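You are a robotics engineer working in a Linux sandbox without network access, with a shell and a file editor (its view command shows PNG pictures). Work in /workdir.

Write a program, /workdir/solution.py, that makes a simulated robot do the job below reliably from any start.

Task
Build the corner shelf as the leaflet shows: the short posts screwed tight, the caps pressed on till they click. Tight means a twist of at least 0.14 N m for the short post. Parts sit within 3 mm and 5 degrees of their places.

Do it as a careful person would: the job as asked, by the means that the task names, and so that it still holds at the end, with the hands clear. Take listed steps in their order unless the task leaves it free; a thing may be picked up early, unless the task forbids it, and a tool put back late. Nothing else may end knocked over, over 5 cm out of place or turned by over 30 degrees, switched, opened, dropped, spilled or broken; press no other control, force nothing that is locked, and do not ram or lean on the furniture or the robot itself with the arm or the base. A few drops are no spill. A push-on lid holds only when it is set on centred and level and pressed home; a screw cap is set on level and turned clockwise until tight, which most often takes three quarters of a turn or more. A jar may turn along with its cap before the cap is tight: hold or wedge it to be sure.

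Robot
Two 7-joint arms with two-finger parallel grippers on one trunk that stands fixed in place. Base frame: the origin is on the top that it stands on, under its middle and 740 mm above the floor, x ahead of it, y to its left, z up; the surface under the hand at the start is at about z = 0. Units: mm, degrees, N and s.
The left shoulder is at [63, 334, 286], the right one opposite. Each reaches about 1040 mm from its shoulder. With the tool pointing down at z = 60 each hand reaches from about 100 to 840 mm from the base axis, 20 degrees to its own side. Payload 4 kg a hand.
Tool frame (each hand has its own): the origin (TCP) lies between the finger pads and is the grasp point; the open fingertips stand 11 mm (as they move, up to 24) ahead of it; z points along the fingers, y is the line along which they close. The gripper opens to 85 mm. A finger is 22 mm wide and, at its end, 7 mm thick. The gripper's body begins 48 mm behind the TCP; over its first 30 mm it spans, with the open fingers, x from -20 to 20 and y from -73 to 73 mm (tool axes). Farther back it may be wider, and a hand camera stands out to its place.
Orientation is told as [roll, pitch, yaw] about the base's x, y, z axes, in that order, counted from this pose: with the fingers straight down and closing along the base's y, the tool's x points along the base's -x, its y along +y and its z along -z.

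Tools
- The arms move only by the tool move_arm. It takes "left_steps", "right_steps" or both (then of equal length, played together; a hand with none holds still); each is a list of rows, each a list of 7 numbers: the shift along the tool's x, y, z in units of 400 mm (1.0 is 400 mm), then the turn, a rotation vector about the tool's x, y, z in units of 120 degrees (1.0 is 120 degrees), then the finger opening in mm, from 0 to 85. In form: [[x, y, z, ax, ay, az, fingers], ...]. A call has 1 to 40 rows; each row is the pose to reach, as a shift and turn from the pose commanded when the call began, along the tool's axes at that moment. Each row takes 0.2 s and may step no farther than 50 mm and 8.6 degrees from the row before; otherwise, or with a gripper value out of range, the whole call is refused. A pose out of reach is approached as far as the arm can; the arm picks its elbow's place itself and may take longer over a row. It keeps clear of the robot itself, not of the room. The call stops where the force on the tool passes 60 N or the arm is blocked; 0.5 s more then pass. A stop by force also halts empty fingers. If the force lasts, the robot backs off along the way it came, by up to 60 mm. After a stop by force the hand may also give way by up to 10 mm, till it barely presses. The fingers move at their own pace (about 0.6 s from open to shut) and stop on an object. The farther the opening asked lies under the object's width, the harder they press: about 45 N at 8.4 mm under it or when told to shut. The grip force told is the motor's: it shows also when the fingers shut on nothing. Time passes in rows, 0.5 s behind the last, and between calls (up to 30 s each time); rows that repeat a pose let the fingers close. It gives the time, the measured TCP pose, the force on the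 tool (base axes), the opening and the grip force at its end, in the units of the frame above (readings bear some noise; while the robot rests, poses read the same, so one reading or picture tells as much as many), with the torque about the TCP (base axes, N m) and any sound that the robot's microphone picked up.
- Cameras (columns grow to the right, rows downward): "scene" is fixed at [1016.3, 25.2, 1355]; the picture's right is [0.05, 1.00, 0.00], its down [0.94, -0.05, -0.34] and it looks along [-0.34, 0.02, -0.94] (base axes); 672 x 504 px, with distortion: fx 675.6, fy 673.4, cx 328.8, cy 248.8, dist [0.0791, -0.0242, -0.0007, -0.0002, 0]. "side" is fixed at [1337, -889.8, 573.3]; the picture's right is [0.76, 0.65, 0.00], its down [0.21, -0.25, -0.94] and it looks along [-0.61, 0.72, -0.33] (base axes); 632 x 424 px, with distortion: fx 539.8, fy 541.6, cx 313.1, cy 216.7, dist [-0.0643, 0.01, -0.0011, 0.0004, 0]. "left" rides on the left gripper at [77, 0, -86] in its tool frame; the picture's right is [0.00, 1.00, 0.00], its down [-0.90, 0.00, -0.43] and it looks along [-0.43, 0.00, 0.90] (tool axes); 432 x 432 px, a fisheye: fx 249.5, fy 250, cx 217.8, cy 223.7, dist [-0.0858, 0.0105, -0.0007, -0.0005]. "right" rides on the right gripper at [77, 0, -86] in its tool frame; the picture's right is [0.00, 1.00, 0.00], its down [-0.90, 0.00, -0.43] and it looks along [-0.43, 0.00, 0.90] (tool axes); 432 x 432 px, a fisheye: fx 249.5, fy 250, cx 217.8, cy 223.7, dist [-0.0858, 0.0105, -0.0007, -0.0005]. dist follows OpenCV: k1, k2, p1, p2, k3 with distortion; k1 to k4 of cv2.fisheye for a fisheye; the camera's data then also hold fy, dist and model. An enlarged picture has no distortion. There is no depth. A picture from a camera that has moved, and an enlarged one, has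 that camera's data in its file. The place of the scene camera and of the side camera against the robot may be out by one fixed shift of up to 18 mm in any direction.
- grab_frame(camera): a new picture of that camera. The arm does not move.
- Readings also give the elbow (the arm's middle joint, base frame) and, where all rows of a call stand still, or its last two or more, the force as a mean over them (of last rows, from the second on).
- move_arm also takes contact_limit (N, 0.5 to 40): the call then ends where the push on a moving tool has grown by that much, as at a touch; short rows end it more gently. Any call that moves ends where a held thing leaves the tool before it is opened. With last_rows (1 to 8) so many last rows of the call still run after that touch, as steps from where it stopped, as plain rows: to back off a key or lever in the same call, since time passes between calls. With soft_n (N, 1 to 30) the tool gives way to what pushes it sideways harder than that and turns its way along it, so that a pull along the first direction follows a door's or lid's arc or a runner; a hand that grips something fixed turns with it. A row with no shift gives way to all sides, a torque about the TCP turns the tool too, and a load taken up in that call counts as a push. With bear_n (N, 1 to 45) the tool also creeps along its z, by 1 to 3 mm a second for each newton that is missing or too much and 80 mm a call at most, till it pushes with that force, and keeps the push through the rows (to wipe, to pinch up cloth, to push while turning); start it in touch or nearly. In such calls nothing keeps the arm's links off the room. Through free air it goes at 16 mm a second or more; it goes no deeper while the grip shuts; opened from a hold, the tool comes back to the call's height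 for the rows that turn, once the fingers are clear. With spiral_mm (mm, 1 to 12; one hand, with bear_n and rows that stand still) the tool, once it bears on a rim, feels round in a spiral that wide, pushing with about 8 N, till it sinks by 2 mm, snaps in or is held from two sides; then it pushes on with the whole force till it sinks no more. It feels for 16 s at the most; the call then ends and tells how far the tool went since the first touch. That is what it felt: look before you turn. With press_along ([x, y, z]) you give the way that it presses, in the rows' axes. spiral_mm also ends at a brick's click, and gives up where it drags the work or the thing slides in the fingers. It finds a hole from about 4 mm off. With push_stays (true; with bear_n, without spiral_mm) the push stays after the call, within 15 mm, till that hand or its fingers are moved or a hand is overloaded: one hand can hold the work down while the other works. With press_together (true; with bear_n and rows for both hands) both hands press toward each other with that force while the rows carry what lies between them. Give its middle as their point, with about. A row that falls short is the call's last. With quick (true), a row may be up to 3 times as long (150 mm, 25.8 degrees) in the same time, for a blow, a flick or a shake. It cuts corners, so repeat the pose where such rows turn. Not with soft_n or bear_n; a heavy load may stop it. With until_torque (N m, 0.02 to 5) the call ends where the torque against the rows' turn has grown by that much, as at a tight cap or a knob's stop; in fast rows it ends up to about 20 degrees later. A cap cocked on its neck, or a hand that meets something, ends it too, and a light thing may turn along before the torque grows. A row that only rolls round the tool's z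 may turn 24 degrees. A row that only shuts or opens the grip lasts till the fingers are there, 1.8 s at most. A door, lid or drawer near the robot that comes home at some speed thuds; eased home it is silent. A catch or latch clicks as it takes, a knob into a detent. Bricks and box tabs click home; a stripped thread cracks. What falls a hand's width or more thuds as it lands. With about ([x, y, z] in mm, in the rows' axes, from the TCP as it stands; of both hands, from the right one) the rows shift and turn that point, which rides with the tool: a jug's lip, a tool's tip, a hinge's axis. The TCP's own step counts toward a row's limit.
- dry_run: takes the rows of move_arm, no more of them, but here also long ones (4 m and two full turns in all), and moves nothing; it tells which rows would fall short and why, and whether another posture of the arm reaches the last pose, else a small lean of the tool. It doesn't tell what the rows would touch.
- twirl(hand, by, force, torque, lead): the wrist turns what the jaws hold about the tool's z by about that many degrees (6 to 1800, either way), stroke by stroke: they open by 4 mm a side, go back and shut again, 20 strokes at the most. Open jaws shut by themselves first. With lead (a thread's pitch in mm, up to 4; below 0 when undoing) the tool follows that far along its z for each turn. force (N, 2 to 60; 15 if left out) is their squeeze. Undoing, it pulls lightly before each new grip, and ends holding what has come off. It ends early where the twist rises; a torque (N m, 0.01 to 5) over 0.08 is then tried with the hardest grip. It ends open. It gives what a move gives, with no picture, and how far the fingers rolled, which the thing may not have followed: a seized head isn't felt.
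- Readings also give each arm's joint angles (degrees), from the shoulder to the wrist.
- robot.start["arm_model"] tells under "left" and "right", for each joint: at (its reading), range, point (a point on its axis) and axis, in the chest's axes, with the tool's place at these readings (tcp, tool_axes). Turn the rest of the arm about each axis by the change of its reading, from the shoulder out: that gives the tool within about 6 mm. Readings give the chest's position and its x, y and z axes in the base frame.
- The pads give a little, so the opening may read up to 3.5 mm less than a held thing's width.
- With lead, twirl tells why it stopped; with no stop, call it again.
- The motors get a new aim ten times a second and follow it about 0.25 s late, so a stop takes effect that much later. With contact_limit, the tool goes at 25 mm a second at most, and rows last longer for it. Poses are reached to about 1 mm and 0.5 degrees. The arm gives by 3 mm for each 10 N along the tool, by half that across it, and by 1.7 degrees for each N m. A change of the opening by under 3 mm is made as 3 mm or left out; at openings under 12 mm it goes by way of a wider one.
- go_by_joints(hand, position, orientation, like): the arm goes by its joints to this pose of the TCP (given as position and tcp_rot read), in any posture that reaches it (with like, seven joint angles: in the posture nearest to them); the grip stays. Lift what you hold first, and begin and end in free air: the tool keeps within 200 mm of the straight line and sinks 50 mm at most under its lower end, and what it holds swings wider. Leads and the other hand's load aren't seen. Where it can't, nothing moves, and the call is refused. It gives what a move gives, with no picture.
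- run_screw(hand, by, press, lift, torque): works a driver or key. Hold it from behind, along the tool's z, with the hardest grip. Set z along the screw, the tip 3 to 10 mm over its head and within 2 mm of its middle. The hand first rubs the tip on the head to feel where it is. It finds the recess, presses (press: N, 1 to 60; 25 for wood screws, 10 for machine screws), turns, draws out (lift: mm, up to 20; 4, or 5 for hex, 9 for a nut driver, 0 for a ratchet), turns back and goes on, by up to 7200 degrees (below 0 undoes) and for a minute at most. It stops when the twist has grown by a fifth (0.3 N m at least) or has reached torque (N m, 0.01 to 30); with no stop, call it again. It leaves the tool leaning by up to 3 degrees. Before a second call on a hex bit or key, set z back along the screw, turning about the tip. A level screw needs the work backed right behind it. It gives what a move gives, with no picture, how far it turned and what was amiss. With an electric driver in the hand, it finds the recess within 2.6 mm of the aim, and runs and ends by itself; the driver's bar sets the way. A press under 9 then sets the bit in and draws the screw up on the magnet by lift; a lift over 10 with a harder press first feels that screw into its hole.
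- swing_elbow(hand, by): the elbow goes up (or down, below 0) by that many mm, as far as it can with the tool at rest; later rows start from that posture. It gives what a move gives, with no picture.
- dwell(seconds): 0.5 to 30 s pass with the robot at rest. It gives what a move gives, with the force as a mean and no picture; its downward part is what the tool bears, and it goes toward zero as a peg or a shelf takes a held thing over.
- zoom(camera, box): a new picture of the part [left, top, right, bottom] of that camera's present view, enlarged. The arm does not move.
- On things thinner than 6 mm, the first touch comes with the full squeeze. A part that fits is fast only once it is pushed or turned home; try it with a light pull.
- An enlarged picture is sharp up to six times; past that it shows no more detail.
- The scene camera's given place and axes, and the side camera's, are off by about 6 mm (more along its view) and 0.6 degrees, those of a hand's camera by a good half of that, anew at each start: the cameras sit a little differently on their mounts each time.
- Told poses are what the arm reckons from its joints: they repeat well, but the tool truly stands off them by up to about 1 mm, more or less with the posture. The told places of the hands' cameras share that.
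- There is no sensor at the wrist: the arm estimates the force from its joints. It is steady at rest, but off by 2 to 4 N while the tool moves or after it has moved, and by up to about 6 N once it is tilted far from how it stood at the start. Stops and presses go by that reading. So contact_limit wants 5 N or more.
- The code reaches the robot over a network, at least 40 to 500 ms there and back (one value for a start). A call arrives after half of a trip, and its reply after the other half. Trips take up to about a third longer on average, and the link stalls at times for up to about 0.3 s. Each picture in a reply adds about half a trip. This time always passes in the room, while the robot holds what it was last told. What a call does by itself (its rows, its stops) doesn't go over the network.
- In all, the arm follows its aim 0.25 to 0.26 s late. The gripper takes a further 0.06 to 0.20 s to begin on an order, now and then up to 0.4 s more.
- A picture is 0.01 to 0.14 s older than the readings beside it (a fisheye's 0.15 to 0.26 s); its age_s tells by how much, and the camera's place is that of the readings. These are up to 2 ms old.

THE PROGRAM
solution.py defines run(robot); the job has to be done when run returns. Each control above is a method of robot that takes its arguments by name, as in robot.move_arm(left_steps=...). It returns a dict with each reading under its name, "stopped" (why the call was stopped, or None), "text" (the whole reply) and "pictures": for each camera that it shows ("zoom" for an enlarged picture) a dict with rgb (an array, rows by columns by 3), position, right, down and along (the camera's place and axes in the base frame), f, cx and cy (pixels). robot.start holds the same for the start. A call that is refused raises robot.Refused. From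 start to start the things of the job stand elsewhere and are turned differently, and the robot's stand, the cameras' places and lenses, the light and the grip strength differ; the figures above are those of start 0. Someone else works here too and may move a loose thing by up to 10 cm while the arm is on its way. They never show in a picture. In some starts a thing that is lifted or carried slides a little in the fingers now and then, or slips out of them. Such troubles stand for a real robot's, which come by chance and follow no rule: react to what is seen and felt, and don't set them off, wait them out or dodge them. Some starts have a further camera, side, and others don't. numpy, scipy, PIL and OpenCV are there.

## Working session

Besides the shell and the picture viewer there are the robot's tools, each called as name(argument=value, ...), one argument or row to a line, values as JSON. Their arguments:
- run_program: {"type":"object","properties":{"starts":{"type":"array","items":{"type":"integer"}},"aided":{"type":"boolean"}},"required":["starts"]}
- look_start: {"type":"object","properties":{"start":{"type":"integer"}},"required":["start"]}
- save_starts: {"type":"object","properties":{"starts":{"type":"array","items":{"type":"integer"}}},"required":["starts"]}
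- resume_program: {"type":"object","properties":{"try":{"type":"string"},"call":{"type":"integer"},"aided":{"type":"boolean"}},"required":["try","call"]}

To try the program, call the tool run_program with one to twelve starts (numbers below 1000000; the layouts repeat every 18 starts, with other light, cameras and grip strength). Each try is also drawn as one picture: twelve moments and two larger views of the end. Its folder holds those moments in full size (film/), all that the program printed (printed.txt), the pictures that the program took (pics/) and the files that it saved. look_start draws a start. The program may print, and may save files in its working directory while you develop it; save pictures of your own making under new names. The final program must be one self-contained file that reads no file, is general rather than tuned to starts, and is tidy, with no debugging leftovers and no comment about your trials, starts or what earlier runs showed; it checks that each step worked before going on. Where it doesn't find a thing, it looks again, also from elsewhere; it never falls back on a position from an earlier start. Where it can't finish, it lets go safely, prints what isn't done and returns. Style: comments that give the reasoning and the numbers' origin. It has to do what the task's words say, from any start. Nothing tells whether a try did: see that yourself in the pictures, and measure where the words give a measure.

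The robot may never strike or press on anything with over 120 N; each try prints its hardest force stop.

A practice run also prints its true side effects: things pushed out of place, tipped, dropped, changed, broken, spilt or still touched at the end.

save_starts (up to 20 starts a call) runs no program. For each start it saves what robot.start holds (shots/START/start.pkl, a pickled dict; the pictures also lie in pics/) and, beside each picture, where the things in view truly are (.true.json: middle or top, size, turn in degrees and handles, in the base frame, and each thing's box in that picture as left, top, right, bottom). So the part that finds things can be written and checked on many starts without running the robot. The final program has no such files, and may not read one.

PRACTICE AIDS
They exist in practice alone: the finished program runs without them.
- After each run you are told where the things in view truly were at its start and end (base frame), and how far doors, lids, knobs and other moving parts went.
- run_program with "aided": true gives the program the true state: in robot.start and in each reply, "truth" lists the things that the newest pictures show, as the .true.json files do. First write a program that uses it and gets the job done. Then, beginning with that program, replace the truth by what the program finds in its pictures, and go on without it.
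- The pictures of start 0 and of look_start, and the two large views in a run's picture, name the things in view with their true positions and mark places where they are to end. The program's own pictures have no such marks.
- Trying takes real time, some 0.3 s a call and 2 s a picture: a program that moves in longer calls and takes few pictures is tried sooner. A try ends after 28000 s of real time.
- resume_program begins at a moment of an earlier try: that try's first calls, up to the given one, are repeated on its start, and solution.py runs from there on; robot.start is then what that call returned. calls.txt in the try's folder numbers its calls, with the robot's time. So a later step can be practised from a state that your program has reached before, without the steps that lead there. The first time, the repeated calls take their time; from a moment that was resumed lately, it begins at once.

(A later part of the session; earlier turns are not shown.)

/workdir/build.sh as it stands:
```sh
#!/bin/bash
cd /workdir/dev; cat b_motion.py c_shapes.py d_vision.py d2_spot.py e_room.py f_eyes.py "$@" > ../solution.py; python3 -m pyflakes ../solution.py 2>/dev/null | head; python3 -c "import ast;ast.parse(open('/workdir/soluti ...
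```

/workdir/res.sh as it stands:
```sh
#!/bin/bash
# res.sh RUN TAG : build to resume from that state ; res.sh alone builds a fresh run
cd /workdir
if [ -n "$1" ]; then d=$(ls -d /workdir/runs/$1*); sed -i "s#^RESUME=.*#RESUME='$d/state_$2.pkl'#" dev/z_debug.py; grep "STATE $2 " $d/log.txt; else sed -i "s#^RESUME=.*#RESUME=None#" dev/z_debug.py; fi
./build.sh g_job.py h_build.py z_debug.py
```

run_program(
  starts=[0,1,2,3,4,6,7,8,9,10,11,12],
  aided=true,
)

```text
start 0: the program ran to its end; ended at 1781 s after 833 calls; force stops 0; side effects: none; picture: runs/022_start0/film.png
truly, at the start (base frame, mm): holed tier middle [450.0, -190.0, 53.0], turned 90.0 degrees; holed tier middle [450.0, 320.0, 53.0], turned 90.0 degrees; long post middle [600.0, 270.0, 72.0], turned 90.0 degrees; long post middle [600.0, 335.0, 72.0], turned 90.0 degrees; long post middle [600.0, 400.0, 72.0], turned 90.0 degrees; short post middle [465.0, -302.0, 27.0], turned 127.0 degrees; post cap middle [628.0, 197.0, 24.0], turned -46.0 degrees; short post middle [533.0, -339.0, 27.0], turned -96.0 degrees; post cap middle [566.0, 90.0, 24.0], turned 53.0 degrees; short post middle [659.0, -60.0, 27.0], turned 14.0 degrees; post cap middle [474.0, 190.0, 24.0], turned 154.0 degrees; seat cover middle [288.0, 669.0, 58.0], its own corners [[418.0, 786.0, 59.0], [170.0, 791.0, 59.0], [163.0, 559.0, 59.0], [411.0, 554.0, 59.0]], 100% lying open; stool seat board middle [290.0, 670.0, 49.0], turned 180.0 degrees; studded bottom tier middle [450.0, 65.0, 32.0], turned 90.0 degrees
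truly, at the end (base frame, mm): holed tier middle [450.0, -190.0, 53.0], turned 90.0 degrees; holed tier middle [450.0, 320.0, 53.0], turned 90.0 degrees; long post middle [600.0, 270.0, 72.0], turned 90.0 degrees; long post middle [600.0, 335.0, 72.0], turned 90.0 degrees; long post middle [600.0, 400.0, 72.0], turned 90.0 degrees; short post middle [423.0, -371.0, 12.0], turned 51.0 degrees; post cap middle [628.0, 197.0, 24.0], turned -46.0 degrees; short post middle [505.0, 7.0, 80.0], turned 167.0 degrees; post cap middle [566.0, 90.0, 24.0], turned 53.0 degrees; short post middle [390.0, 7.0, 80.0], turned -20.0 degrees; post cap middle [474.0, 190.0, 24.0], turned 154.0 degrees; seat cover middle [288.0, 669.0, 58.0], its own corners [[418.0, 786.0, 59.0], [170.0, 791.0, 59.0], [163.0, 559.0, 59.0], [411.0, 554.0, 59.0]], 100% lying open; stool seat board middle [290.0, 670.0, 49.0], turned 180.0 degrees
truly, parts that move: first panel cam turns from 0 (shut) to 170 (open) degrees: -0 at the start, -0 to -0 on the way, -0 at the end; island right top drawer slides from 0 (shut) to 351 (open) mm: 0 at the start, 0 to 0 on the way, 0 at the end
Not done: short post, holed tier, long post, long post, long post, holed tier, cap, cap, cap. Last trouble: the fingers met something on their way to a short post

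start 1: the program ran to its end; ended at 1633 s after 682 calls; force stops 0; side effects: none; picture: runs/022_start1/film.png
truly, at the start (base frame, mm): holed tier middle [450.0, -190.0, 53.0], turned 90.0 degrees; holed tier middle [450.0, 320.0, 53.0], turned 90.0 degrees; long post middle [600.0, 270.0, 72.0], turned 90.0 degrees; long post middle [600.0, 335.0, 72.0], turned 90.0 degrees; long post middle [600.0, 400.0, 72.0], turned 90.0 degrees; short post middle [585.0, -126.0, 27.0], turned 118.0 degrees; post cap middle [479.0, 201.0, 24.0], turned -60.0 degrees; short post middle [650.0, -136.0, 27.0], turned 171.0 degrees; post cap middle [674.0, -55.0, 9.0], turned -153.0 degrees; short post middle [484.0, -326.0, 27.0], turned 88.0 degrees; post cap middle [491.0, -123.0, 24.0], turned 125.0 degrees; corner shelf leaflet middle [183.0, 60.0, 133.0], turned 90.0 degrees; studded bottom tier middle [450.0, 65.0, 32.0], turned 90.0 degrees; corner shelf kit board middle [495.0, 65.0, 20.0], turned 90.0 degrees
truly, at the end (base frame, mm): holed tier middle [450.0, 65.0, 219.0], turned 90.0 degrees; holed tier middle [450.0, 65.0, 115.0], turned 90.0 degrees; long post middle [390.0, 7.0, 168.0], turned 48.0 degrees; long post middle [505.0, 6.0, 168.0], turned 50.0 degrees; long post middle [390.0, 121.0, 168.0], turned 48.0 degrees; short post middle [505.0, 7.0, 80.0], turned -59.0 degrees; post cap middle [505.0, 6.0, 225.0], turned -105.0 degrees; short post middle [390.0, 6.0, 80.0], turned -15.0 degrees; post cap middle [390.0, 121.0, 225.0], turned 29.0 degrees; short post middle [390.0, 121.0, 80.0], turned -71.0 degrees; post cap middle [390.0, 7.0, 225.0], turned 75.0 degrees; seat cover middle [289.0, 669.0, 58.0], its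 own corners [[418.0, 786.0, 59.0], [170.0, 791.0, 59.0], [163.0, 558.0, 59.0], [411.0, 554.0, 59.0]], 100% lying open; stool seat board middle [290.0, 670.0, 49.0], turned 180.0 degrees
truly, parts that move: first panel cam turns from 0 (shut) to 170 (open) degrees: -0 at the start, -0 to -0 on the way, -0 at the end; island right top drawer slides from 0 (shut) to 351 (open) mm: 0 at the start, 0 to 0 on the way, 0 at the end

start 2: the program ran to its end; ended at 1677 s after 692 calls; force stops 0; side effects: none; picture: runs/022_start2/film.png
truly, at the start (base frame, mm): holed tier middle [450.0, -190.0, 53.0], turned 90.0 degrees; holed tier middle [450.0, 320.0, 53.0], turned 90.0 degrees; long post middle [600.0, 270.0, 72.0], turned 90.0 degrees; long post middle [600.0, 335.0, 72.0], turned 90.0 degrees; long post middle [600.0, 400.0, 72.0], turned 90.0 degrees; short post middle [692.0, -137.0, 15.0], turned -43.0 degrees; post cap middle [609.0, 212.0, 24.0], turned 17.0 degrees; short post middle [538.0, -51.0, 27.0], turned 163.0 degrees; post cap middle [479.0, -64.0, 24.0], turned 116.0 degrees; short post middle [599.0, -332.0, 27.0], turned 98.0 degrees; post cap middle [515.0, 178.0, 24.0], turned 90.0 degrees; studded bottom tier middle [450.0, 65.0, 32.0], turned 90.0 degrees; corner shelf kit board middle [495.0, 65.0, 20.0], turned 90.0 degrees; corner shelf leaflet middle [178.0, 63.0, 133.0], turned 90.0 degrees; seat cover middle [289.0, 669.0, 58.0], its own corners [[418.0, 786.0, 59.0], [170.0, 791.0, 59.0], [163.0, 558.0, 59.0], [411.0, 554.0, 59.0]], 100% lying open
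truly, at the end (base frame, mm): holed tier middle [450.0, 65.0, 219.0], turned 89.0 degrees; holed tier middle [449.0, 64.0, 115.0], turned 89.0 degrees; long post middle [390.0, 6.0, 168.0], turned 52.0 degrees; long post middle [391.0, 122.0, 168.0], turned 59.0 degrees; long post middle [505.0, 5.0, 168.0], turned 43.0 degrees; short post middle [391.0, 121.0, 80.0], turned -40.0 degrees; post cap middle [390.0, 6.0, 225.0], turned -153.0 degrees; short post middle [505.0, 5.0, 80.0], turned -90.0 degrees; post cap middle [391.0, 122.0, 225.0], turned 13.0 degrees; short post middle [390.0, 6.0, 80.0], turned -24.0 degrees; post cap middle [505.0, 5.0, 225.0], turned 59.0 degrees; seat cover middle [289.0, 669.0, 58.0], its own corners [[418.0, 786.0, 59.0], [170.0, 791.0, 59.0], [163.0, 558.0, 59.0], [411.0, 554.0, 59.0]], 100% lying open; stool seat board middle [290.0, 670.0, 49.0], turned 180.0 degrees
truly, parts that move: first panel cam turns from 0 (shut) to 170 (open) degrees: -0 at the start, -0 to -0 on the way, -0 at the end; island right top drawer slides from 0 (shut) to 351 (open) mm: 0 at the start, 0 to 0 on the way, 0 at the end

start 3: the program ran to its end; ended at 599 s after 289 calls; force stops 0; side effects: none; picture: runs/022_start3/film.png
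truly, at the start (base frame, mm): holed tier middle [450.0, -190.0, 53.0], turned 90.0 degrees; holed tier middle [450.0, 320.0, 53.0], turned 90.0 degrees; long post middle [600.0, 270.0, 72.0], turned 90.0 degrees; long post middle [600.0, 335.0, 72.0], turned 90.0 degrees; long post middle [600.0, 400.0, 72.0], turned 90.0 degrees; short post middle [594.0, 53.0, 27.0], turned -137.0 degrees; post cap middle [682.0, 86.0, 9.0], turned 13.0 degrees; short post middle [520.0, -325.0, 27.0], turned -135.0 degrees; post cap middle [675.0, 329.0, 9.0], turned 130.0 degrees; short post middle [624.0, -363.0, 18.0], turned -59.0 degrees; post cap middle [524.0, 414.0, 24.0], turned -75.0 degrees; corner shelf leaflet middle [184.0, 53.0, 133.0], turned 92.0 degrees; studded bottom tier middle [450.0, 65.0, 32.0], turned 90.0 degrees; corner shelf kit board middle [495.0, 65.0, 20.0], turned 90.0 degrees; seat cover middle [289.0, 669.0, 58.0], its own corners [[418.0, 786.0, 59.0], [170.0, 791.0, 59.0], [163.0, 558.0, 59.0], [411.0, 554.0, 59.0]], 100% lying open; stool seat board middle [290.0, 670.0, 49.0], turned 180.0 degrees
truly, at the end (base frame, mm): holed tier middle [450.0, -190.0, 53.0], turned 90.0 degrees; holed tier middle [450.0, 320.0, 53.0], turned 90.0 degrees; long post middle [600.0, 270.0, 72.0], turned 90.0 degrees; long post middle [600.0, 335.0, 72.0], turned 90.0 degrees; long post middle [600.0, 400.0, 72.0], turned 90.0 degrees; short post middle [594.0, 53.0, 27.0], turned -136.0 degrees; post cap middle [682.0, 86.0, 9.0], turned 13.0 degrees; short post middle [392.0, 7.0, 80.0], turned -13.0 degrees; post cap middle [675.0, 329.0, 9.0], turned 130.0 degrees; short post middle [566.0, 46.0, 27.0], turned -131.0 degrees; post cap middle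 [524.0, 414.0, 24.0], turned -75.0 degrees; studded bottom tier middle [451.0, 66.0, 32.0], turned 90.0 degrees; corner shelf kit board middle [495.0, 65.0, 20.0], turned 90.0 degrees; corner shelf leaflet middle [184.0, 53.0, 133.0], turned 92.0 degrees; trolley kit board middle [280.0, 90.0, -180.0], turned 90.0 degrees
truly, parts that move: island right top drawer slides from 0 (shut) to 351 (open) mm: 0 at the start, 0 to 0 on the way, 0 at the end; first panel cam turns from 0 (shut) to 170 (open) degrees: -0 at the start, -0 to -0 on the way, -0 at the end
Not done: short post, short post, holed tier, long post, long post, long post, holed tier, cap, cap, cap. Last trouble: 85.3 is not a number from 0 to 85

start 4: the program ran to its end; ended at 1499 s after 660 calls; force stops 0; side effects: none; picture: runs/022_start4/film.png
truly, at the start (base frame, mm): holed tier middle [450.0, -240.0, 53.0], turned 90.0 degrees; holed tier middle [450.0, 270.0, 53.0], turned 90.0 degrees; long post middle [600.0, 220.0, 72.0], turned 90.0 degrees; long post middle [600.0, 285.0, 72.0], turned 90.0 degrees; long post middle [600.0, 350.0, 72.0], turned 90.0 degrees; short post middle [604.0, -380.0, 27.0], turned 80.0 degrees; post cap middle [614.0, 136.0, 24.0], turned -147.0 degrees; short post middle [593.0, -105.0, 27.0], turned -161.0 degrees; post cap middle [547.0, 231.0, 24.0], turned 103.0 degrees; short post middle [529.0, -107.0, 27.0], turned 100.0 degrees; post cap middle [683.0, 384.0, 9.0], turned -121.0 degrees; studded bottom tier middle [450.0, 15.0, 32.0], turned 90.0 degrees; corner shelf leaflet middle [172.0, 1.0, 133.0], turned 86.0 degrees; corner shelf kit board middle [495.0, 15.0, 20.0], turned 90.0 degrees
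truly, at the end (base frame, mm): holed tier middle [450.0, 14.0, 219.0], turned 91.0 degrees; holed tier middle [450.0, 14.0, 115.0], turned 91.0 degrees; long post middle [392.0, -45.0, 168.0], turned 50.0 degrees; long post middle [507.0, -43.0, 168.0], turned 57.0 degrees; long post middle [390.0, 70.0, 168.0], turned 59.0 degrees; short post middle [392.0, -45.0, 80.0], turned -14.0 degrees; post cap middle [507.0, -43.0, 225.0], turned -70.0 degrees; short post middle [507.0, -43.0, 80.0], turned -44.0 degrees; post cap middle [390.0, 70.0, 225.0], turned 88.0 degrees; short post middle [390.0, 70.0, 80.0], turned -103.0 degrees; post cap middle [392.0, -45.0, 225.0], turned -119.0 degrees; seat cover middle [288.0, 619.0, 58.0], its own corners [[418.0, 736.0, 59.0], [170.0, 741.0, 59.0], [163.0, 509.0, 59.0], [411.0, 504.0, 59.0]], 100% lying open; stool seat board middle [290.0, 620.0, 49.0], turned 180.0 degrees

start 6: the program ran to its end; ended at 1664 s after 820 calls; force stops 0; side effects: none; picture: runs/022_start6/film.png
truly, at the start (base frame, mm): holed tier middle [450.0, -290.0, 53.0], turned 90.0 degrees; holed tier middle [450.0, 220.0, 53.0], turned 90.0 degrees; long post middle [600.0, 170.0, 72.0], turned 90.0 degrees; long post middle [600.0, 235.0, 72.0], turned 90.0 degrees; long post middle [600.0, 300.0, 72.0], turned 90.0 degrees; short post middle [683.0, -201.0, 15.0], turned -57.0 degrees; post cap middle [535.0, -393.0, 24.0], turned -132.0 degrees; short post middle [646.0, -428.0, 27.0], turned 88.0 degrees; post cap middle [685.0, -105.0, 9.0], turned -160.0 degrees; short post middle [562.0, -163.0, 27.0], turned 142.0 degrees; post cap middle [554.0, 167.0, 24.0], turned -52.0 degrees; seat cover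 middle [289.0, 569.0, 58.0], its own corners [[418.0, 686.0, 59.0], [170.0, 691.0, 59.0], [163.0, 458.0, 59.0], [411.0, 454.0, 59.0]], 100% lying open; stool seat board middle [290.0, 570.0, 49.0], turned 180.0 degrees; cordless stapler middle [322.0, 840.0, 67.0], turned -177.0 degrees; cordless stapler trigger middle [320.0, 821.0, 67.0], slid to -0.0 (shut 0.0, open 7.0); studded bottom tier middle [450.0, -35.0, 32.0], turned 90.0 degrees
truly, at the end (base frame, mm): holed tier middle [450.0, -36.0, 219.0], turned 90.0 degrees; holed tier middle [449.0, -36.0, 115.0], turned 90.0 degrees; long post middle [391.0, 21.0, 168.0], turned 65.0 degrees; long post middle [390.0, -94.0, 168.0], turned 48.0 degrees; long post middle [505.0, -95.0, 168.0], turned 75.0 degrees; short post middle [390.0, -93.0, 80.0], turned 31.0 degrees; post cap middle [505.0, -95.0, 225.0], turned -74.0 degrees; short post middle [505.0, -94.0, 80.0], turned -75.0 degrees; post cap middle [391.0, 21.0, 225.0], turned 60.0 degrees; short post middle [391.0, 22.0, 80.0], turned -54.0 degrees; post cap middle [390.0, -94.0, 225.0], turned -144.0 degrees; seat cover middle [289.0, 569.0, 58.0], its own corners [[418.0, 686.0, 59.0], [170.0, 691.0, 59.0], [163.0, 458.0, 59.0], [411.0, 454.0, 59.0]], 100% lying open; stool seat board middle [290.0, 570.0, 49.0], turned 180.0 degrees
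truly, parts that move: cordless stapler trigger slides from 0 (shut) to 7 (open) mm: -0 at the start, -0 to -0 on the way, -0 at the end; island right top drawer slides from 0 (shut) to 351 (open) mm: 0 at the start, 0 to 0 on the way, 0 at the end

start 7: the program ran to its end; ended at 1787 s after 857 calls; force stops 0; side effects: none; picture: runs/022_start7/film.png
truly, at the start (base frame, mm): holed tier middle [450.0, -190.0, 53.0], turned 90.0 degrees; holed tier middle [450.0, 320.0, 53.0], turned 90.0 degrees; long post middle [600.0, 270.0, 72.0], turned 90.0 degrees; long post middle [600.0, 335.0, 72.0], turned 90.0 degrees; long post middle [600.0, 400.0, 72.0], turned 90.0 degrees; short post middle [487.0, -55.0, 27.0], turned 95.0 degrees; post cap middle [513.0, -130.0, 24.0], turned -173.0 degrees; short post middle [616.0, -279.0, 27.0], turned 162.0 degrees; post cap middle [677.0, 244.0, 9.0], turned 153.0 degrees; short post middle [705.0, 83.0, 12.0], turned 91.0 degrees; post cap middle [548.0, 191.0, 24.0], turned 46.0 degrees; studded bottom tier middle [450.0, 65.0, 32.0], turned 90.0 degrees; corner shelf kit board middle [495.0, 65.0, 20.0], turned 90.0 degrees; corner shelf leaflet middle [193.0, 54.0, 133.0], turned 93.0 degrees; seat cover middle [288.0, 669.0, 58.0], its own corners [[418.0, 786.0, 59.0], [170.0, 791.0, 59.0], [163.0, 559.0, 59.0], [411.0, 554.0, 59.0]], 100% lying open; stool seat board middle [290.0, 670.0, 49.0], turned 180.0 degrees
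truly, at the end (base frame, mm): holed tier middle [451.0, 64.0, 219.0], turned 90.0 degrees; holed tier middle [451.0, 64.0, 115.0], turned 90.0 degrees; long post middle [391.0, 6.0, 168.0], turned 57.0 degrees; long post middle [391.0, 121.0, 168.0], turned 55.0 degrees; long post middle [506.0, 5.0, 168.0], turned 46.0 degrees; short post middle [391.0, 121.0, 80.0], turned -75.0 degrees; post cap middle [391.0, 6.0, 225.0], turned 80.0 degrees; short post middle [506.0, 6.0, 80.0], turned -103.0 degrees; post cap middle [506.0, 5.0, 225.0], turned 75.0 degrees; short post middle [391.0, 6.0, 80.0], turned 15.0 degrees; post cap middle [391.0, 121.0, 225.0], turned 34.0 degrees; seat cover middle [288.0, 669.0, 58.0], its own corners [[418.0, 786.0, 59.0], [170.0, 791.0, 59.0], [163.0, 559.0, 59.0], [411.0, 554.0, 59.0]], 100% lying open; stool seat board middle [290.0, 670.0, 49.0], turned 180.0 degrees
truly, parts that move: island right top drawer slides from 0 (shut) to 351 (open) mm: 0 at the start, 0 to 0 on the way, 0 at the end

start 8: the program ran to its end; ended at 1834 s after 826 calls; force stops 0; side effects: none; picture: runs/022_start8/film.png
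truly, at the start (base frame, mm): holed tier middle [450.0, -190.0, 53.0], turned 90.0 degrees; holed tier middle [450.0, 320.0, 53.0], turned 90.0 degrees; long post middle [600.0, 270.0, 72.0], turned 90.0 degrees; long post middle [600.0, 335.0, 72.0], turned 90.0 degrees; long post middle [600.0, 400.0, 72.0], turned 90.0 degrees; short post middle [678.0, -92.0, 12.0], turned -14.0 degrees; post cap middle [624.0, -39.0, 24.0], turned -65.0 degrees; short post middle [501.0, -62.0, 27.0], turned 92.0 degrees; post cap middle [572.0, 83.0, 24.0], turned 117.0 degrees; short post middle [646.0, 63.0, 27.0], turned 163.0 degrees; post cap middle [600.0, 227.0, 24.0], turned -86.0 degrees; studded bottom tier middle [450.0, 65.0, 32.0], turned 90.0 degrees; corner shelf kit board middle [495.0, 65.0, 20.0], turned 90.0 degrees; corner shelf leaflet middle [195.0, 48.0, 133.0], turned 91.0 degrees
truly, at the end (base frame, mm): holed tier middle [450.0, 65.0, 115.0], turned 90.0 degrees; holed tier middle [450.0, 65.0, 219.0], turned 90.0 degrees; long post middle [391.0, 6.0, 168.0], turned 43.0 degrees; long post middle [391.0, 121.0, 168.0], turned 63.0 degrees; long post middle [506.0, 6.0, 168.0], turned 56.0 degrees; short post middle [506.0, 6.0, 80.0], turned -119.0 degrees; post cap middle [391.0, 121.0, 225.0], turned -173.0 degrees; short post middle [391.0, 121.0, 80.0], turned -75.0 degrees; post cap middle [506.0, 6.0, 225.0], turned -122.0 degrees; short post middle [391.0, 6.0, 80.0], turned 45.0 degrees; post cap middle [391.0, 6.0, 225.0], turned 46.0 degrees; seat cover middle [288.0, 669.0, 58.0], its own corners [[418.0, 786.0, 59.0], [170.0, 791.0, 59.0], [163.0, 559.0, 59.0], [411.0, 554.0, 59.0]], 100% lying open; stool seat board middle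 [290.0, 670.0, 49.0], turned 180.0 degrees
truly, parts that move: island right top drawer slides from 0 (shut) to 351 (open) mm: 0 at the start, 0 to 0 on the way, 0 at the end

start 9: the program ran to its end; ended at 5750 s after 2975 calls; force stops 0; side effects: cor long3 on the floor; picture: runs/022_start9/film.png
truly, at the start (base frame, mm): holed tier middle [450.0, -190.0, 53.0], turned 90.0 degrees; holed tier middle [450.0, 320.0, 53.0], turned 90.0 degrees; long post middle [600.0, 270.0, 72.0], turned 90.0 degrees; long post middle [600.0, 335.0, 72.0], turned 90.0 degrees; long post middle [600.0, 400.0, 72.0], turned 90.0 degrees; short post middle [608.0, -22.0, 27.0], turned 158.0 degrees; post cap middle [669.0, 65.0, 15.0], turned -46.0 degrees; short post middle [682.0, -272.0, 16.0], turned -65.0 degrees; post cap middle [555.0, 230.0, 24.0], turned 54.0 degrees; short post middle [571.0, -92.0, 27.0], turned 102.0 degrees; post cap middle [645.0, -172.0, 24.0], turned 35.0 degrees; studded bottom tier middle [450.0, 65.0, 32.0], turned 90.0 degrees; corner shelf kit board middle [495.0, 65.0, 20.0], turned 90.0 degrees; corner shelf leaflet middle [172.0, 55.0, 133.0], turned 89.0 degrees
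truly, at the end (base frame, mm): holed tier middle [450.0, -191.0, 53.0], turned 90.0 degrees; holed tier middle [450.0, 65.0, 115.0], turned 90.0 degrees; long post middle [391.0, 5.0, 168.0], turned 46.0 degrees; long post middle [506.0, 6.0, 168.0], turned 50.0 degrees; long post middle [905.0, 379.0, -728.0], turned -91.0 degrees; short post middle [391.0, 121.0, 80.0], turned 45.0 degrees; post cap middle [670.0, 66.0, 15.0], turned -48.0 degrees; short post middle [391.0, 6.0, 80.0], turned -27.0 degrees; post cap middle [555.0, 230.0, 24.0], turned 54.0 degrees; short post middle [506.0, 6.0, 80.0], turned -50.0 degrees; post cap middle [645.0, -172.0, 24.0], turned 35.0 degrees; seat cover middle [289.0, 669.0, 58.0], its own corners [[418.0, 786.0, 59.0], [170.0, 791.0, 59.0], [163.0, 558.0, 59.0], [411.0, 554.0, 59.0]], 100% lying open; stool seat board middle [290.0, 670.0, 49.0], turned 180.0 degrees
truly, parts that move: island right top drawer slides from 0 (shut) to 351 (open) mm: 0 at the start, 0 to 0 on the way, 0 at the end
Not done: long post, holed tier, cap, cap, cap. Last trouble: no long post is to be seen

start 10: the program ran to its end; ended at 1412 s after 662 calls; force stops 0; side effects: none; picture: runs/022_start10/film.png
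truly, at the start (base frame, mm): holed tier middle [450.0, -240.0, 53.0], turned 90.0 degrees; holed tier middle [450.0, 270.0, 53.0], turned 90.0 degrees; long post middle [600.0, 220.0, 72.0], turned 90.0 degrees; long post middle [600.0, 285.0, 72.0], turned 90.0 degrees; long post middle [600.0, 350.0, 72.0], turned 90.0 degrees; short post middle [594.0, -373.0, 27.0], turned -82.0 degrees; post cap middle [537.0, -215.0, 24.0], turned 107.0 degrees; short post middle [619.0, -126.0, 27.0], turned -75.0 degrees; post cap middle [545.0, -148.0, 24.0], turned 47.0 degrees; short post middle [629.0, -47.0, 27.0], turned 125.0 degrees; post cap middle [642.0, 197.0, 24.0], turned -67.0 degrees; studded bottom tier middle [450.0, 15.0, 32.0], turned 90.0 degrees; corner shelf kit board middle [495.0, 15.0, 20.0], turned 90.0 degrees; corner shelf leaflet middle [210.0, 15.0, 133.0], turned 90.0 degrees
truly, at the end (base frame, mm): holed tier middle [452.0, 15.0, 219.0], turned 90.0 degrees; holed tier middle [452.0, 15.0, 115.0], turned 89.0 degrees; long post middle [392.0, -44.0, 168.0], turned 47.0 degrees; long post middle [393.0, 72.0, 168.0], turned 55.0 degrees; long post middle [507.0, -44.0, 168.0], turned 56.0 degrees; short post middle [392.0, -44.0, 80.0], turned -28.0 degrees; post cap middle [393.0, 72.0, 225.0], turned 60.0 degrees; short post middle [507.0, -45.0, 80.0], turned 168.0 degrees; post cap middle [507.0, -44.0, 225.0], turned 48.0 degrees; short post middle [393.0, 71.0, 80.0], turned -64.0 degrees; post cap middle [392.0, -44.0, 225.0], turned -24.0 degrees; seat cover middle [289.0, 619.0, 58.0], its own corners [[418.0, 736.0, 59.0], [170.0, 741.0, 59.0], [163.0, 508.0, 59.0], [411.0, 504.0, 59.0]], 100% lying open; stool seat board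 middle [290.0, 620.0, 49.0], turned 180.0 degrees
truly, parts that move: island right top drawer slides from 0 (shut) to 351 (open) mm: 0 at the start, 0 to 0 on the way, 0 at the end

start 11: the program ran to its end; ended at 1436 s after 679 calls; force stops 0; side effects: none; picture: runs/022_start11/film.png
truly, at the start (base frame, mm): holed tier middle [450.0, -190.0, 53.0], turned 90.0 degrees; holed tier middle [450.0, 320.0, 53.0], turned 90.0 degrees; long post middle [600.0, 270.0, 72.0], turned 90.0 degrees; long post middle [600.0, 335.0, 72.0], turned 90.0 degrees; long post middle [600.0, 400.0, 72.0], turned 90.0 degrees; short post middle [688.0, 19.0, 12.0], turned 7.0 degrees; post cap middle [613.0, -59.0, 24.0], turned -44.0 degrees; short post middle [537.0, -329.0, 27.0], turned -7.0 degrees; post cap middle [549.0, 296.0, 24.0], turned -165.0 degrees; short post middle [655.0, -284.0, 27.0], turned -55.0 degrees; post cap middle [673.0, -47.0, 9.0], turned 150.0 degrees; studded bottom tier middle [450.0, 65.0, 32.0], turned 90.0 degrees; corner shelf kit board middle [495.0, 65.0, 20.0], turned 90.0 degrees; corner shelf leaflet middle [191.0, 61.0, 133.0], turned 89.0 degrees
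truly, at the end (base frame, mm): holed tier middle [451.0, 66.0, 219.0], turned 90.0 degrees; holed tier middle [452.0, 66.0, 115.0], turned 90.0 degrees; long post middle [507.0, 6.0, 168.0], turned 43.0 degrees; long post middle [392.0, 122.0, 168.0], turned 57.0 degrees; long post middle [392.0, 7.0, 168.0], turned 46.0 degrees; short post middle [392.0, 122.0, 80.0], turned 92.0 degrees; post cap middle [392.0, 7.0, 225.0], turned -134.0 degrees; short post middle [507.0, 6.0, 80.0], turned -90.0 degrees; post cap middle [392.0, 122.0, 225.0], turned 165.0 degrees; short post middle [392.0, 7.0, 80.0], turned -29.0 degrees; post cap middle [507.0, 6.0, 225.0], turned 73.0 degrees; seat cover middle [288.0, 669.0, 58.0], its own corners [[418.0, 786.0, 59.0], [170.0, 791.0, 59.0], [163.0, 559.0, 59.0], [411.0, 554.0, 59.0]], 100% lying open; stool seat board middle [290.0, 670.0, 49.0], turned 180.0 degrees
truly, parts that move: island right top drawer slides from 0 (shut) to 351 (open) mm: 0 at the start, 0 to 0 on the way, 0 at the end

start 12: the program ran to its end; ended at 6229 s after 3275 calls; force stops 0; side effects: cor long2 on the floor; picture: runs/022_start12/film.png
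truly, at the start (base frame, mm): holed tier middle [400.0, -240.0, 53.0], turned 90.0 degrees; holed tier middle [400.0, 270.0, 53.0], turned 90.0 degrees; long post middle [550.0, 220.0, 72.0], turned 90.0 degrees; long post middle [550.0, 285.0, 72.0], turned 90.0 degrees; long post middle [550.0, 350.0, 72.0], turned 90.0 degrees; short post middle [404.0, -110.0, 27.0], turned 112.0 degrees; post cap middle [628.0, 241.0, 9.0], turned -75.0 degrees; short post middle [632.0, -341.0, 15.0], turned 60.0 degrees; post cap middle [532.0, -186.0, 24.0], turned -140.0 degrees; short post middle [581.0, -92.0, 27.0], turned -56.0 degrees; post cap middle [446.0, -132.0, 24.0], turned 2.0 degrees; studded bottom tier middle [400.0, 15.0, 32.0], turned 90.0 degrees; corner shelf kit board middle [445.0, 15.0, 20.0], turned 90.0 degrees; corner shelf leaflet middle [160.0, 15.0, 133.0], turned 90.0 degrees
truly, at the end (base frame, mm): holed tier middle [400.0, -240.0, 53.0], turned 90.0 degrees; holed tier middle [401.0, 17.0, 115.0], turned 89.0 degrees; long post middle [456.0, -43.0, 168.0], turned 73.0 degrees; long post middle [1235.0, 352.0, -728.0], turned -75.0 degrees; long post middle [341.0, -42.0, 168.0], turned 59.0 degrees; short post middle [342.0, 73.0, 80.0], turned -75.0 degrees; post cap middle [628.0, 241.0, 9.0], turned -75.0 degrees; short post middle [341.0, -42.0, 80.0], turned -1.0 degrees; post cap middle [532.0, -186.0, 24.0], turned -141.0 degrees; short post middle [456.0, -43.0, 80.0], turned 160.0 degrees; post cap middle [446.0, -132.0, 24.0], turned 2.0 degrees; seat cover middle [238.0, 619.0, 58.0], its own corners [[368.0, 736.0, 59.0], [120.0, 741.0, 59.0], [113.0, 509.0, 59.0], [361.0, 504.0, 59.0]], 100% lying open; stool seat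 board middle [240.0, 620.0, 49.0], turned 180.0 degrees
truly, parts that move: island right top drawer slides from 0 (shut) to 351 (open) mm: 0 at the start, 0 to 0 on the way, 0 at the end
Not done: long post, holed tier, cap, cap, cap. Last trouble: no long post is to be seen
```

```bash
cd /workdir; for s in 0 1 2 3 4 6 7 8 9 10 11 12; do echo "== $s: $(grep -c . runs/022_start$s/log.txt) lines; $(tail -1 runs/022_start$s/log.txt)"; ./lg.sh 022_start$s/ 150 2>/dev/null| grep -E "TROUBLE|SLID|thud|pop" | cut -c1-130 | awk '{k=$0; sub(/^[0-9]+ /,"",k); if(k!=p)print; p=k}' | head -8; done 2>&1 | head -80; cat lg.sh
```

```text
== 0: 273 lines;  1781/2254 END
== 1: 180 lines;  1633/2170 END
== 2: 186 lines;  1677/2259 END
== 3: 318 lines;   599/ 763 END
== 4: 184 lines;  1499/2065 END
== 6: 260 lines;  1664/2325 END
== 7: 237 lines;  1787/2399 END
== 8: 231 lines;  1834/2592 END
== 9: 618 lines;  5750/6117 END
== 10: 179 lines;  1412/1969 END
== 11: 187 lines;  1436/2043 END
== 12: 633 lines;  6228/6781 END
#!/bin/bash
# lg.sh RUN [width]: compact log
grep -v " choose " /workdir/runs/$1*/log.txt | sed 's/stopped in row [0-9]* ([a-z]* hand): //; s/the force on the tool changed by as much as was asked; the.*/touch/; s/^ *\([0-9]*\)\/ *[0-9]* /\1 /; s/  */ /g; s/\[ /[/g' | cut -c1-${2:-200}
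```

```bash
cd /workdir; sed -i 's#/workdir/runs/$1\*/log.txt#/workdir/runs/$1/log.txt#' lg.sh; sed -i 's#ls -d /workdir/runs/$1\*#ls -d /workdir/runs/$1#' res.sh; for s in 0 1 2 3 4 6 7 8 9 10 11 12; do echo "== $s"; ./lg.sh 022_start$s 250 | grep -E "TROUBLE|SLID|SOUND.*(thud|pop)" | sed 's/look_in_hand \[[a-z]*\] => None//' | cut -c1-170 | awk '{k=$0; sub(/^[0-9]+ /,"",k); if(k!=p)print; p=k}' | head -9; done 2>&1
```

```text
== 0
260  steady 0.72 wide 0.89 SLID | prior t90 TRUE-s [-0. -0.9 0.9] t90 y158.0 | steady [-0.2 -0. 0. ] | wide [-0.3 -1.1 2.5] t88 #17 (2s)
299  steady 0.30 wide 0.53 SLID | prior t0 TRUE-s [0.8 -0.8 3.5] t0 y-21.0 | steady [-0. -0. 0.] | wide [-1.2 1.1 3.4] t3 #20 (2s)
498  steady 0.69 wide 0.90 SLID | prior t90 TRUE-s [-0.2 -0.6 0.8] t90 y-180.0 | steady [-0.1 -0. 0. ] | wide [-0.3 -0.7 2.6] t88 #25 (3s)
532  steady 0.31 wide 0.49 SLID | prior t0 TRUE-s [0.2 -0.1 1.3] t0 y165.0 | steady [-0. -0. 0.] | wide [2. -1.2 1.2] t7 #28 (2s)
770 TROUBLE Mishap('a short post is not in the right hand as it should be') 
852 TROUBLE Mishap('the fingers met something on their way to a short post') 
== 1
523  steady 0.42 wide 0.86 SLID | prior t0 TRUE-s [0.3 0.6 1.9] t0 y-59.0 | steady [0. -0. 0.] | wide [0.8 -0.7 5.1] t1 #21 (3s)
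739  steady 0.47 wide 0.64 SLID | prior t0 TRUE-s [0.4 -0.9 3.2] t0 y-72.0 | steady [0. -0. -0.] | wide [1.9 -1.4 5.8] t0 #26 (4s)
980  steady 0.21 wide 0.67 SLID | prior t0 TRUE-h [-1.2 -1.4 -0. ] t0 y90.0 | steady [-0.1 -0.2 0. ] | wide [-0.5 -0.7 -0.1] t1 #33 (8s)
1302  steady 0.07 wide 0.81 SLID | prior t1 TRUE-h [0.8 -0.5 -2.5] t1 y90.0 | steady [-0. -0.2 0. ] | wide [0.1 -0.6 -2.6] t1 #51 (5s)
1573  steady 0.77 wide 0.95 SLID | prior t1 TRUE-p [0.9 0.7 -0.4] t1 y29.0 | steady [0.2 0.1 0.2] | wide [0.6 0.3 0.3] t1 #64 (3s)
== 2
1031  steady 0.12 wide 0.76 SLID | prior t0 TRUE-h [0.6 -0.8 -0.5] t1 y90.0 | steady [0. -0.1 -0. ] | wide [-0.2 -0.3 -1.2] t1 #34 (7s)
1328  steady 0.18 wide 0.72 SLID | prior t0 TRUE-h [-1.5 -0.4 -0.6] t0 y89.0 | steady [-0. -0. 0.] | wide [-1.1 -0.6 -0.2] t0 #52 (5s)
== 3
245  steady 0.49 wide 0.70 SLID | prior t0 TRUE-s [0.7 -0.4 0.7] t0 y-15.0 | steady [0. 0.1 0. ] | wide [1.7 -0.7 3.6] t1 #14 (2s)
483  steady 0.11 wide 0.65 SLID | prior t0 TRUE-s [-0.2 -0.2 3. ] t1 y135.0 | steady [0. 0. 0.] | wide [8.1 -5.2 1.4] t24 #22 (7s)
506 TROUBLE Mishap('a short post is no longer where it was') 
572 TROUBLE Mishap('there is no room to grip a short post') 
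582 TROUBLE Refused('85.3 is not a number from 0 to 85') ution.py", line 1690, in free_hands
== 4
232  steady 0.43 wide 0.70 SLID | prior t0 TRUE-s [0.6 0.5 1.8] t0 y-15.0 | steady [0. 0. 0.] | wide [0. 0.2 0.9] t1 #13 (2s)
929  steady 0.11 wide 0.73 SLID | prior t0 TRUE-h [-1. 0.5 -1. ] t0 y90.0 | steady [-0.1 0. -0. ] | wide [-0.4 0.3 -0.6] t1 #32 (5s)
1201  steady 0.27 wide 0.73 SLID | prior t0 TRUE-h [-0. -0.4 0.1] t0 y91.0 | steady [-0. -0.1 -0.1] | wide [-0.1 -1.1 -0.2] t1 #50 (4s)
== 6
208 TROUBLE Mishap('the right hand did not get to its goal') 
220  steady 0.33 wide 0.98 SLID | prior t78 TRUE-s [1. -0.9 -5.8] t78 y-57.0 | steady [-0. -0. -0.] | wide [-0.5 0.2 -1.2] t77 #13 (2s)
294 TROUBLE Mishap('the right hand did not get to its goal') 
305  steady 0.46 wide 0.99 SLID | prior t78 TRUE-s [1.7 0.1 -6. ] t78 y-57.0 | steady [-0. -0. -0.] | wide [-0.3 0. -1. ] t77 #19 (2s)
379  steady 0.30 wide 0.84 SLID | prior t0 TRUE-s [-4.1 -4.3 -2.7] t1 y31.0 | steady [-0. 0. 0.] | wide [-1.1 -0.8 0.2] t1 #25 (2s)
586 TROUBLE Refused('it found no way there; nothing moved') in set_on
1135  steady 0.01 wide 0.68 SLID | prior t0 TRUE-h [0.9 0.4 -1.7] t1 y90.0 | steady [-0.1 0.1 -0. ] | wide [-0.1 0.2 -1.4] t1 #48 (7s)
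== 7
496  steady 0.54 wide 0.94 SLID | prior t0 TRUE-s [-1. 0.3 1.4] t0 y-105.0 | steady [-0. -0. 0.] | wide [-0. -1.8 3.5] t1 #22 (3s)
671 TROUBLE Mishap('there is no room to grip a short post') 
1222  steady 0.01 wide 0.69 SLID | prior t0 TRUE-h [0.3 -1.2 -9.3] t2 y90.0 | steady [0. 0.1 -0. ] | wide [0.1 -0.1 -8.8] t3 #49 (4s)
1480  steady 0.50 wide 0.70 SLID | prior t0 TRUE-h [-0.4 0.3 -1.6] t0 y90.0 | steady [-0.1 0.1 -0.1] | wide [-0.2 0.8 -1.6] t1 #67 (4s)
1629  steady 0.42 wide 0.89 SLID | prior t1 TRUE-p [0.5 -0.4 -2.4] t1 y75.0 | steady [0. -0. -0.] | wide [0. -0.1 -1.6] t1 #76 (2s)
1670 TROUBLE Mishap('no cap is to be seen') 
== 8
240  steady 0.61 wide 0.91 SLID | prior t0 TRUE-s [-0.2 -0.3 -0.4] t0 y45.0 | steady [0. 0. 0.] | wide [-0.5 -0.2 0.8] t1 #14 (2s)
1014  steady 0.18 wide 0.60 SLID | prior t0 TRUE-h [0. -0.3 -0.8] t0 y90.0 | steady [-0. -0.2 -0. ] | wide [-0.2 -0.3 -0.9] t0 #37 (5s)
1274  steady 0.00 wide 0.75 SLID | prior t0 TRUE-h [0.1 -0.1 -1.4] t0 y90.0 | steady [-0.1 0.2 -0. ] | wide [-0.2 0.2 -1.3] t0 #55 (5s)
1399 TROUBLE Mishap("a cap does not go onto its long post's spigot") 
1493 TROUBLE Mishap('a cap is no longer where it was') 
== 9
217  steady 0.45 wide 0.76 SLID | prior t0 TRUE-s [-4.8 1. -1.6] t0 y-27.0 | steady [0. 0.1 -0. ] | wide [-4.1 1.1 -1. ] t1 #13 (2s)
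668 TROUBLE Refused('it found no way there; nothing moved') in set_on
675  steady 0.53 wide 0.88 SLID | prior t90 TRUE-s [-2.6 -3.3 0.2] t90 y131.0 | steady [-0. 0. 0.] | wide [-3.7 -3. 0.8] t90 #26 (3s)
766 TROUBLE Refused('it found no way there; nothing moved') in set_on
774  steady 0.61 wide 0.93 SLID | prior t90 TRUE-s [-1.2 -1.5 -0.3] t90 y133.0 | steady [-0. -0. -0.] | wide [-2.6 -2.1 0.8] t90 #32 (2s)
1180 SOUND move_arm [('heard', 'thud')]
1182 SOUND dwell [('heard', 'thud')]
1230 TROUBLE Mishap('no long post is to be seen') 
== 10
432  steady 0.21 wide 0.43 SLID | prior t0 TRUE-s [0.9 -0.1 1.6] t0 y166.0 | steady [-0. -0. -0.] | wide [1.6 -1. 0.2] t3 #19 (2s)
877  steady 0.10 wide 0.72 SLID | prior t0 TRUE-h [1.2 -0.1 -1.6] t1 y89.0 | steady [-0.1 -0. -0. ] | wide [-0.7 -1.2 -0.1] t1 #31 (4s)
1128  steady 0.20 wide 0.74 SLID | prior t0 TRUE-h [0.6 -0.7 -0.7] t1 y90.0 | steady [-0. -0.1 -0. ] | wide [-0.3 -1.1 -1.4] t0 #49 (5s)
1138  steady 0.50 wide 0.72 SLID | prior t0 TRUE-h [0.7 0.9 1.4] t0 y90.0 | steady [0.1 0.1 0.2] | wide [0.1 0.1 0.9] t0 #50 (7s)
== 11
657  steady 0.43 wide 0.60 SLID | prior t0 TRUE-s [-0. 0.5 -1.4] t1 y91.0 | steady [-0. -0. 0.] | wide [4.4 -1.4 2.7] t1 #26 (3s)
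910  steady 0.03 wide 0.71 SLID | prior t0 TRUE-h [-0. -0.7 -1.7] t1 y90.0 | steady [-0. -0.2 -0. ] | wide [-0.4 -0.6 -1.1] t1 #33 (4s)
1157  steady 0.09 wide 0.76 SLID | prior t0 TRUE-h [0.4 0.3 -1.1] t1 y90.0 | steady [-0.1 -0.1 -0. ] | wide [-0. -0.2 -1.3] t1 #51 (4s)
== 12
274  steady 0.09 wide 0.81 SLID | prior t0 TRUE-s [-2.9 0. -8.5] t1 y-1.0 | steady [-0. -0. 0.] | wide [-2.6 0.7 -6.8] t0 #16 (2s)
299 TROUBLE Mishap('a short post is no longer where it was') 
824  steady 0.72 wide 0.91 SLID | prior t90 TRUE-s [-0.6 -0.1 0.5] t90 y-90.0 | steady [-0. -0. 0.] | wide [-0.9 0.1 2.4] t88 #35 (2s)
1165 SOUND dwell [('heard', 'thud, thud')]
1350 TROUBLE Mishap('a long post is no longer where it was') 
1759 TROUBLE Mishap('no long post is to be seen') 
```

```bash
cd /workdir; ./lg.sh 022_start9 250 | awk '$1>1090 && $1<1240' | cut -c1-240; echo; ./lg.sh 022_start12 250 | awk '$1>1080 && $1<1200' | cut -c1-240
```

```text
1091 look_in_hand [left] => None steady 0.69 wide 0.72 | prior t0 TRUE-h [0.4 -0.1 -0.9] t1 y90.0 | steady [-0. -0.1 -0.2] | wide [0.2 -0. -0.4] t1 #46 (5s)
1102 look_in_hand [left] => None steady 0.66 wide 0.67 | prior t0 TRUE-h [0.2 0.1 -0.1] t1 y91.0 | steady [0.1 0. 0.1] | wide [0.2 -0. 1.5] t2 #47 (6s)
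1102 tier off 0.7130255078868504
1113 review [left] => None [[0.89, [0.1 -0.1 -0.9], [0.1 0. 0. ]], [0.00, [-0. 0. 0.], 0.03], [0.00, [-0. 0. 0.], 0.00], [0.00, [0. 0. 0.], 0.00]] #48 (10s)
1113 STATE c458 call 458
1113 === WORK 5 long post
1123 inspect [[600. 269.2 14.9], 25] => [L[600. 269.2 71.8] t0 b-75] #49 (9s)
1138 approach [left, L[599.4 269.8 71.8] t0 b39, P[600. 269.2 91.9] lean0 cam-137, 37.80] => None L[599.4 269.8 71.8] t0 b39 TRUE-l [0.6 0.2 0.2] t0 y90.0 #50 (10s)
1141 take [left P[598.4 269.3 91.4] lean0 cam-137 -> P[391.5 5.8 188.6] lean0 cam-180 open 38/38] => None (23.1, array([-10.9, 45. , -31.5, 79.7, 24.6, 62.3, 112.2])) (14s)
1147 look_in_hand [left] => None steady 0.60 wide 0.77 | prior t0 TRUE-l [-0.1 -0.1 -0.7] t0 y47.0 | steady [0.1 -0.1 0. ] | wide [3.4 -0.2 1.9] t4 #51 (2s)
1147 peg [-0.7 -0.4 -0. ] 0.638915586542173 TRUE-s [1.3 0.6 -31.4] t0 y-27.0
1155 plate -0.21355179380805112
1162 foot [0.4 -0.1 0.2]
1165 set_on [long post] => None (57s)
1173 review [left] => None [[0.91, [0. 0. -0.6], [0. -0.2 0. ]], [0.86, [-0.1 -0.4 1. ], 0.12], [0.00, [0. 0. 0.], 0.00], [0.00, [0. 0. 0.], 0.00]] #52 (9s)
1173 STATE c497 call 497
1173 === WORK 6 long post
1180 SOUND move_arm [('heard', 'thud')]
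1182 play left {} 6 goal [659. 408.5 144.4] at [659.1 408.1 145.2] F [-0.7 0. -1.2] w 38.1 T [-1. -1.3 -0.7] stop: | heard: thud
1182 SOUND dwell [('heard', 'thud')]
1183 inspect [[599.9 334.5 14.9], 25] => [L[599.6 334.8 71.8] t0 b-171] #53 (10s)
1193 approach [left, L[599.9 335. 71.8] t0 b35, P[599.6 334.8 91.9] lean0 cam-140, 37.80] => None L[599.9 335. 71.8] t0 b35 TRUE-l [0.1 -0. 0.2] t0 y90.0 #54 (7s)
1196 take [left P[599.9 335. 91.9] lean0 cam-140 -> P[506.5 6.9 188.6] lean0 cam-179 open 38/38] => None (23.5, array([-17.6, 44.1, -30.5, 81. , 23.8, 60.9, 122.2])) (11s)
1202 look_in_hand [left] => None steady 0.62 wide 0.62 | prior t0 TRUE-l [0.1 -0.5 -0.3] t0 y50.0 | steady [0.1 0.1 0. ] | wide [-0.3 0.3 3.3] t1 #55 (2s)
1202 peg [-0.6 -0.5 -0. ] 0.6434189848630215 TRUE-s [1.1 0.7 -31.4] t0 y-49.0
1210 plate 0.3012728045838742
1218 foot [-0.2 -0.2 -0.2]
1222 set_on [long post] => None (59s)
1230 review [left] => None [[0.91, [-0.6 0.3 -0.5], [-0. -0.1 -0.3]], [0.87, [-0.1 -0.2 0.8], 0.14], [0.73, [-0.4 -0.4 0.6], 0.08], [0.00, [0. 0. 0.], 0.00]] #56 (9s)
1230 STATE c535 call 535
1230 === WORK 7 long post
1230 set_on [long post] => RAISED (0s)
1230 TROUBLE Mishap('no long post is to be seen') 
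1230 STATE f535 call 535

1081 review [left] => None [[0.87, [0.8 -1. 0.3], [-0.2 0.2 0.3]], [0.62, [-0.2 0.4 1.5], 0.25], [0.50, [-0.1 0.3 1.2], 0.26], [0.62, [-0.1 0. 0.7], 0.21]] #42 (9s)
1088 inspect_tier [[386.9 255.8 48.3], [39.1 19.1]] => H[387.2 257.1 49.3] t1 b0 #43 (8s)
1100 approach [left, H[387.1 256.6 49.2] t0 b0, P[387.4 187.8 76.9] lean1 cam0, 19.00] => None H[387.1 256.6 49.2] t0 b0 TRUE-h [12.9 13.4 3.8] t0 y90.0 #44 (10s)
1103 take [left P[387.4 187.1 76.4] lean0 cam1 -> P[388. -67.9 138.2] lean0 cam0 open 19/19] => None (4.8, array([22.3, 22.9, -1.2, 119. , 0.4, 38.3, -24.1])) (16s)
1107 look_in_hand [left] => None steady 0.72 wide 0.79 | prior t0 TRUE-h [-0.4 -0.1 -1. ] t0 y90.0 | steady [-0.3 -0.1 -0.3] | wide [-0.5 0.2 -0.6] t1 #45 (4s)
1117 look_in_hand [left] => None steady 0.61 wide 0.68 | prior t0 TRUE-h [-0.1 -0.2 -1. ] t1 y90.0 | steady [-0.2 0.1 -0.2] | wide [-1.3 -0.2 2.6] t2 #46 (5s)
1117 tier off 1.8235340096297674
1127 review [left] => None [[0.86, [0.8 -0.9 -0.3], [-0. -0.1 0.1]], [0.00, [-0. 0. 0.], 0.00], [0.00, [-0. -0. -0.], 0.03], [0.00, [-0. -0. 0.], 0.01]] #47 (9s)
1127 STATE c449 call 449
1127 === WORK 5 long post
1165 SOUND dwell [('heard', 'thud, thud')]
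1166 inspect [[549.7 349.9 14.8], 25] => [L[550.1 350.1 72.2] t0 b173] #48 (28s)
1183 approach [left, L[550. 350.1 72.2] t0 b-138, P[550.1 350.1 92.4] lean0 cam-142, 37.80] => None L[550. 350.1 72.2] t0 b-138 TRUE-l [0. -0.1 -0.2] t0 y90.0 #49 (12s)
1186 take [left P[550.7 349.7 94. ] lean0 cam-142 -> P[342.7 -45.5 188.4] lean0 cam-180 open 38/38] => None (23.5, array([-25.3, 40.5, -37.4, 91.5, 27.6, 57.4, 121.7])) (16s)
1192 look_in_hand [left] => None steady 0.73 wide 0.74 | prior t0 TRUE-l [0.1 0.5 -1. ] t0 y52.0 | steady [0. 0. 0.] | wide [-0.1 0. 3. ] t0 #50 (2s)
1192 peg [-1.4 0.6 -0. ] 0.5660579634681969 TRUE-s [0.8 1. -31.3] t0 y0.0
```

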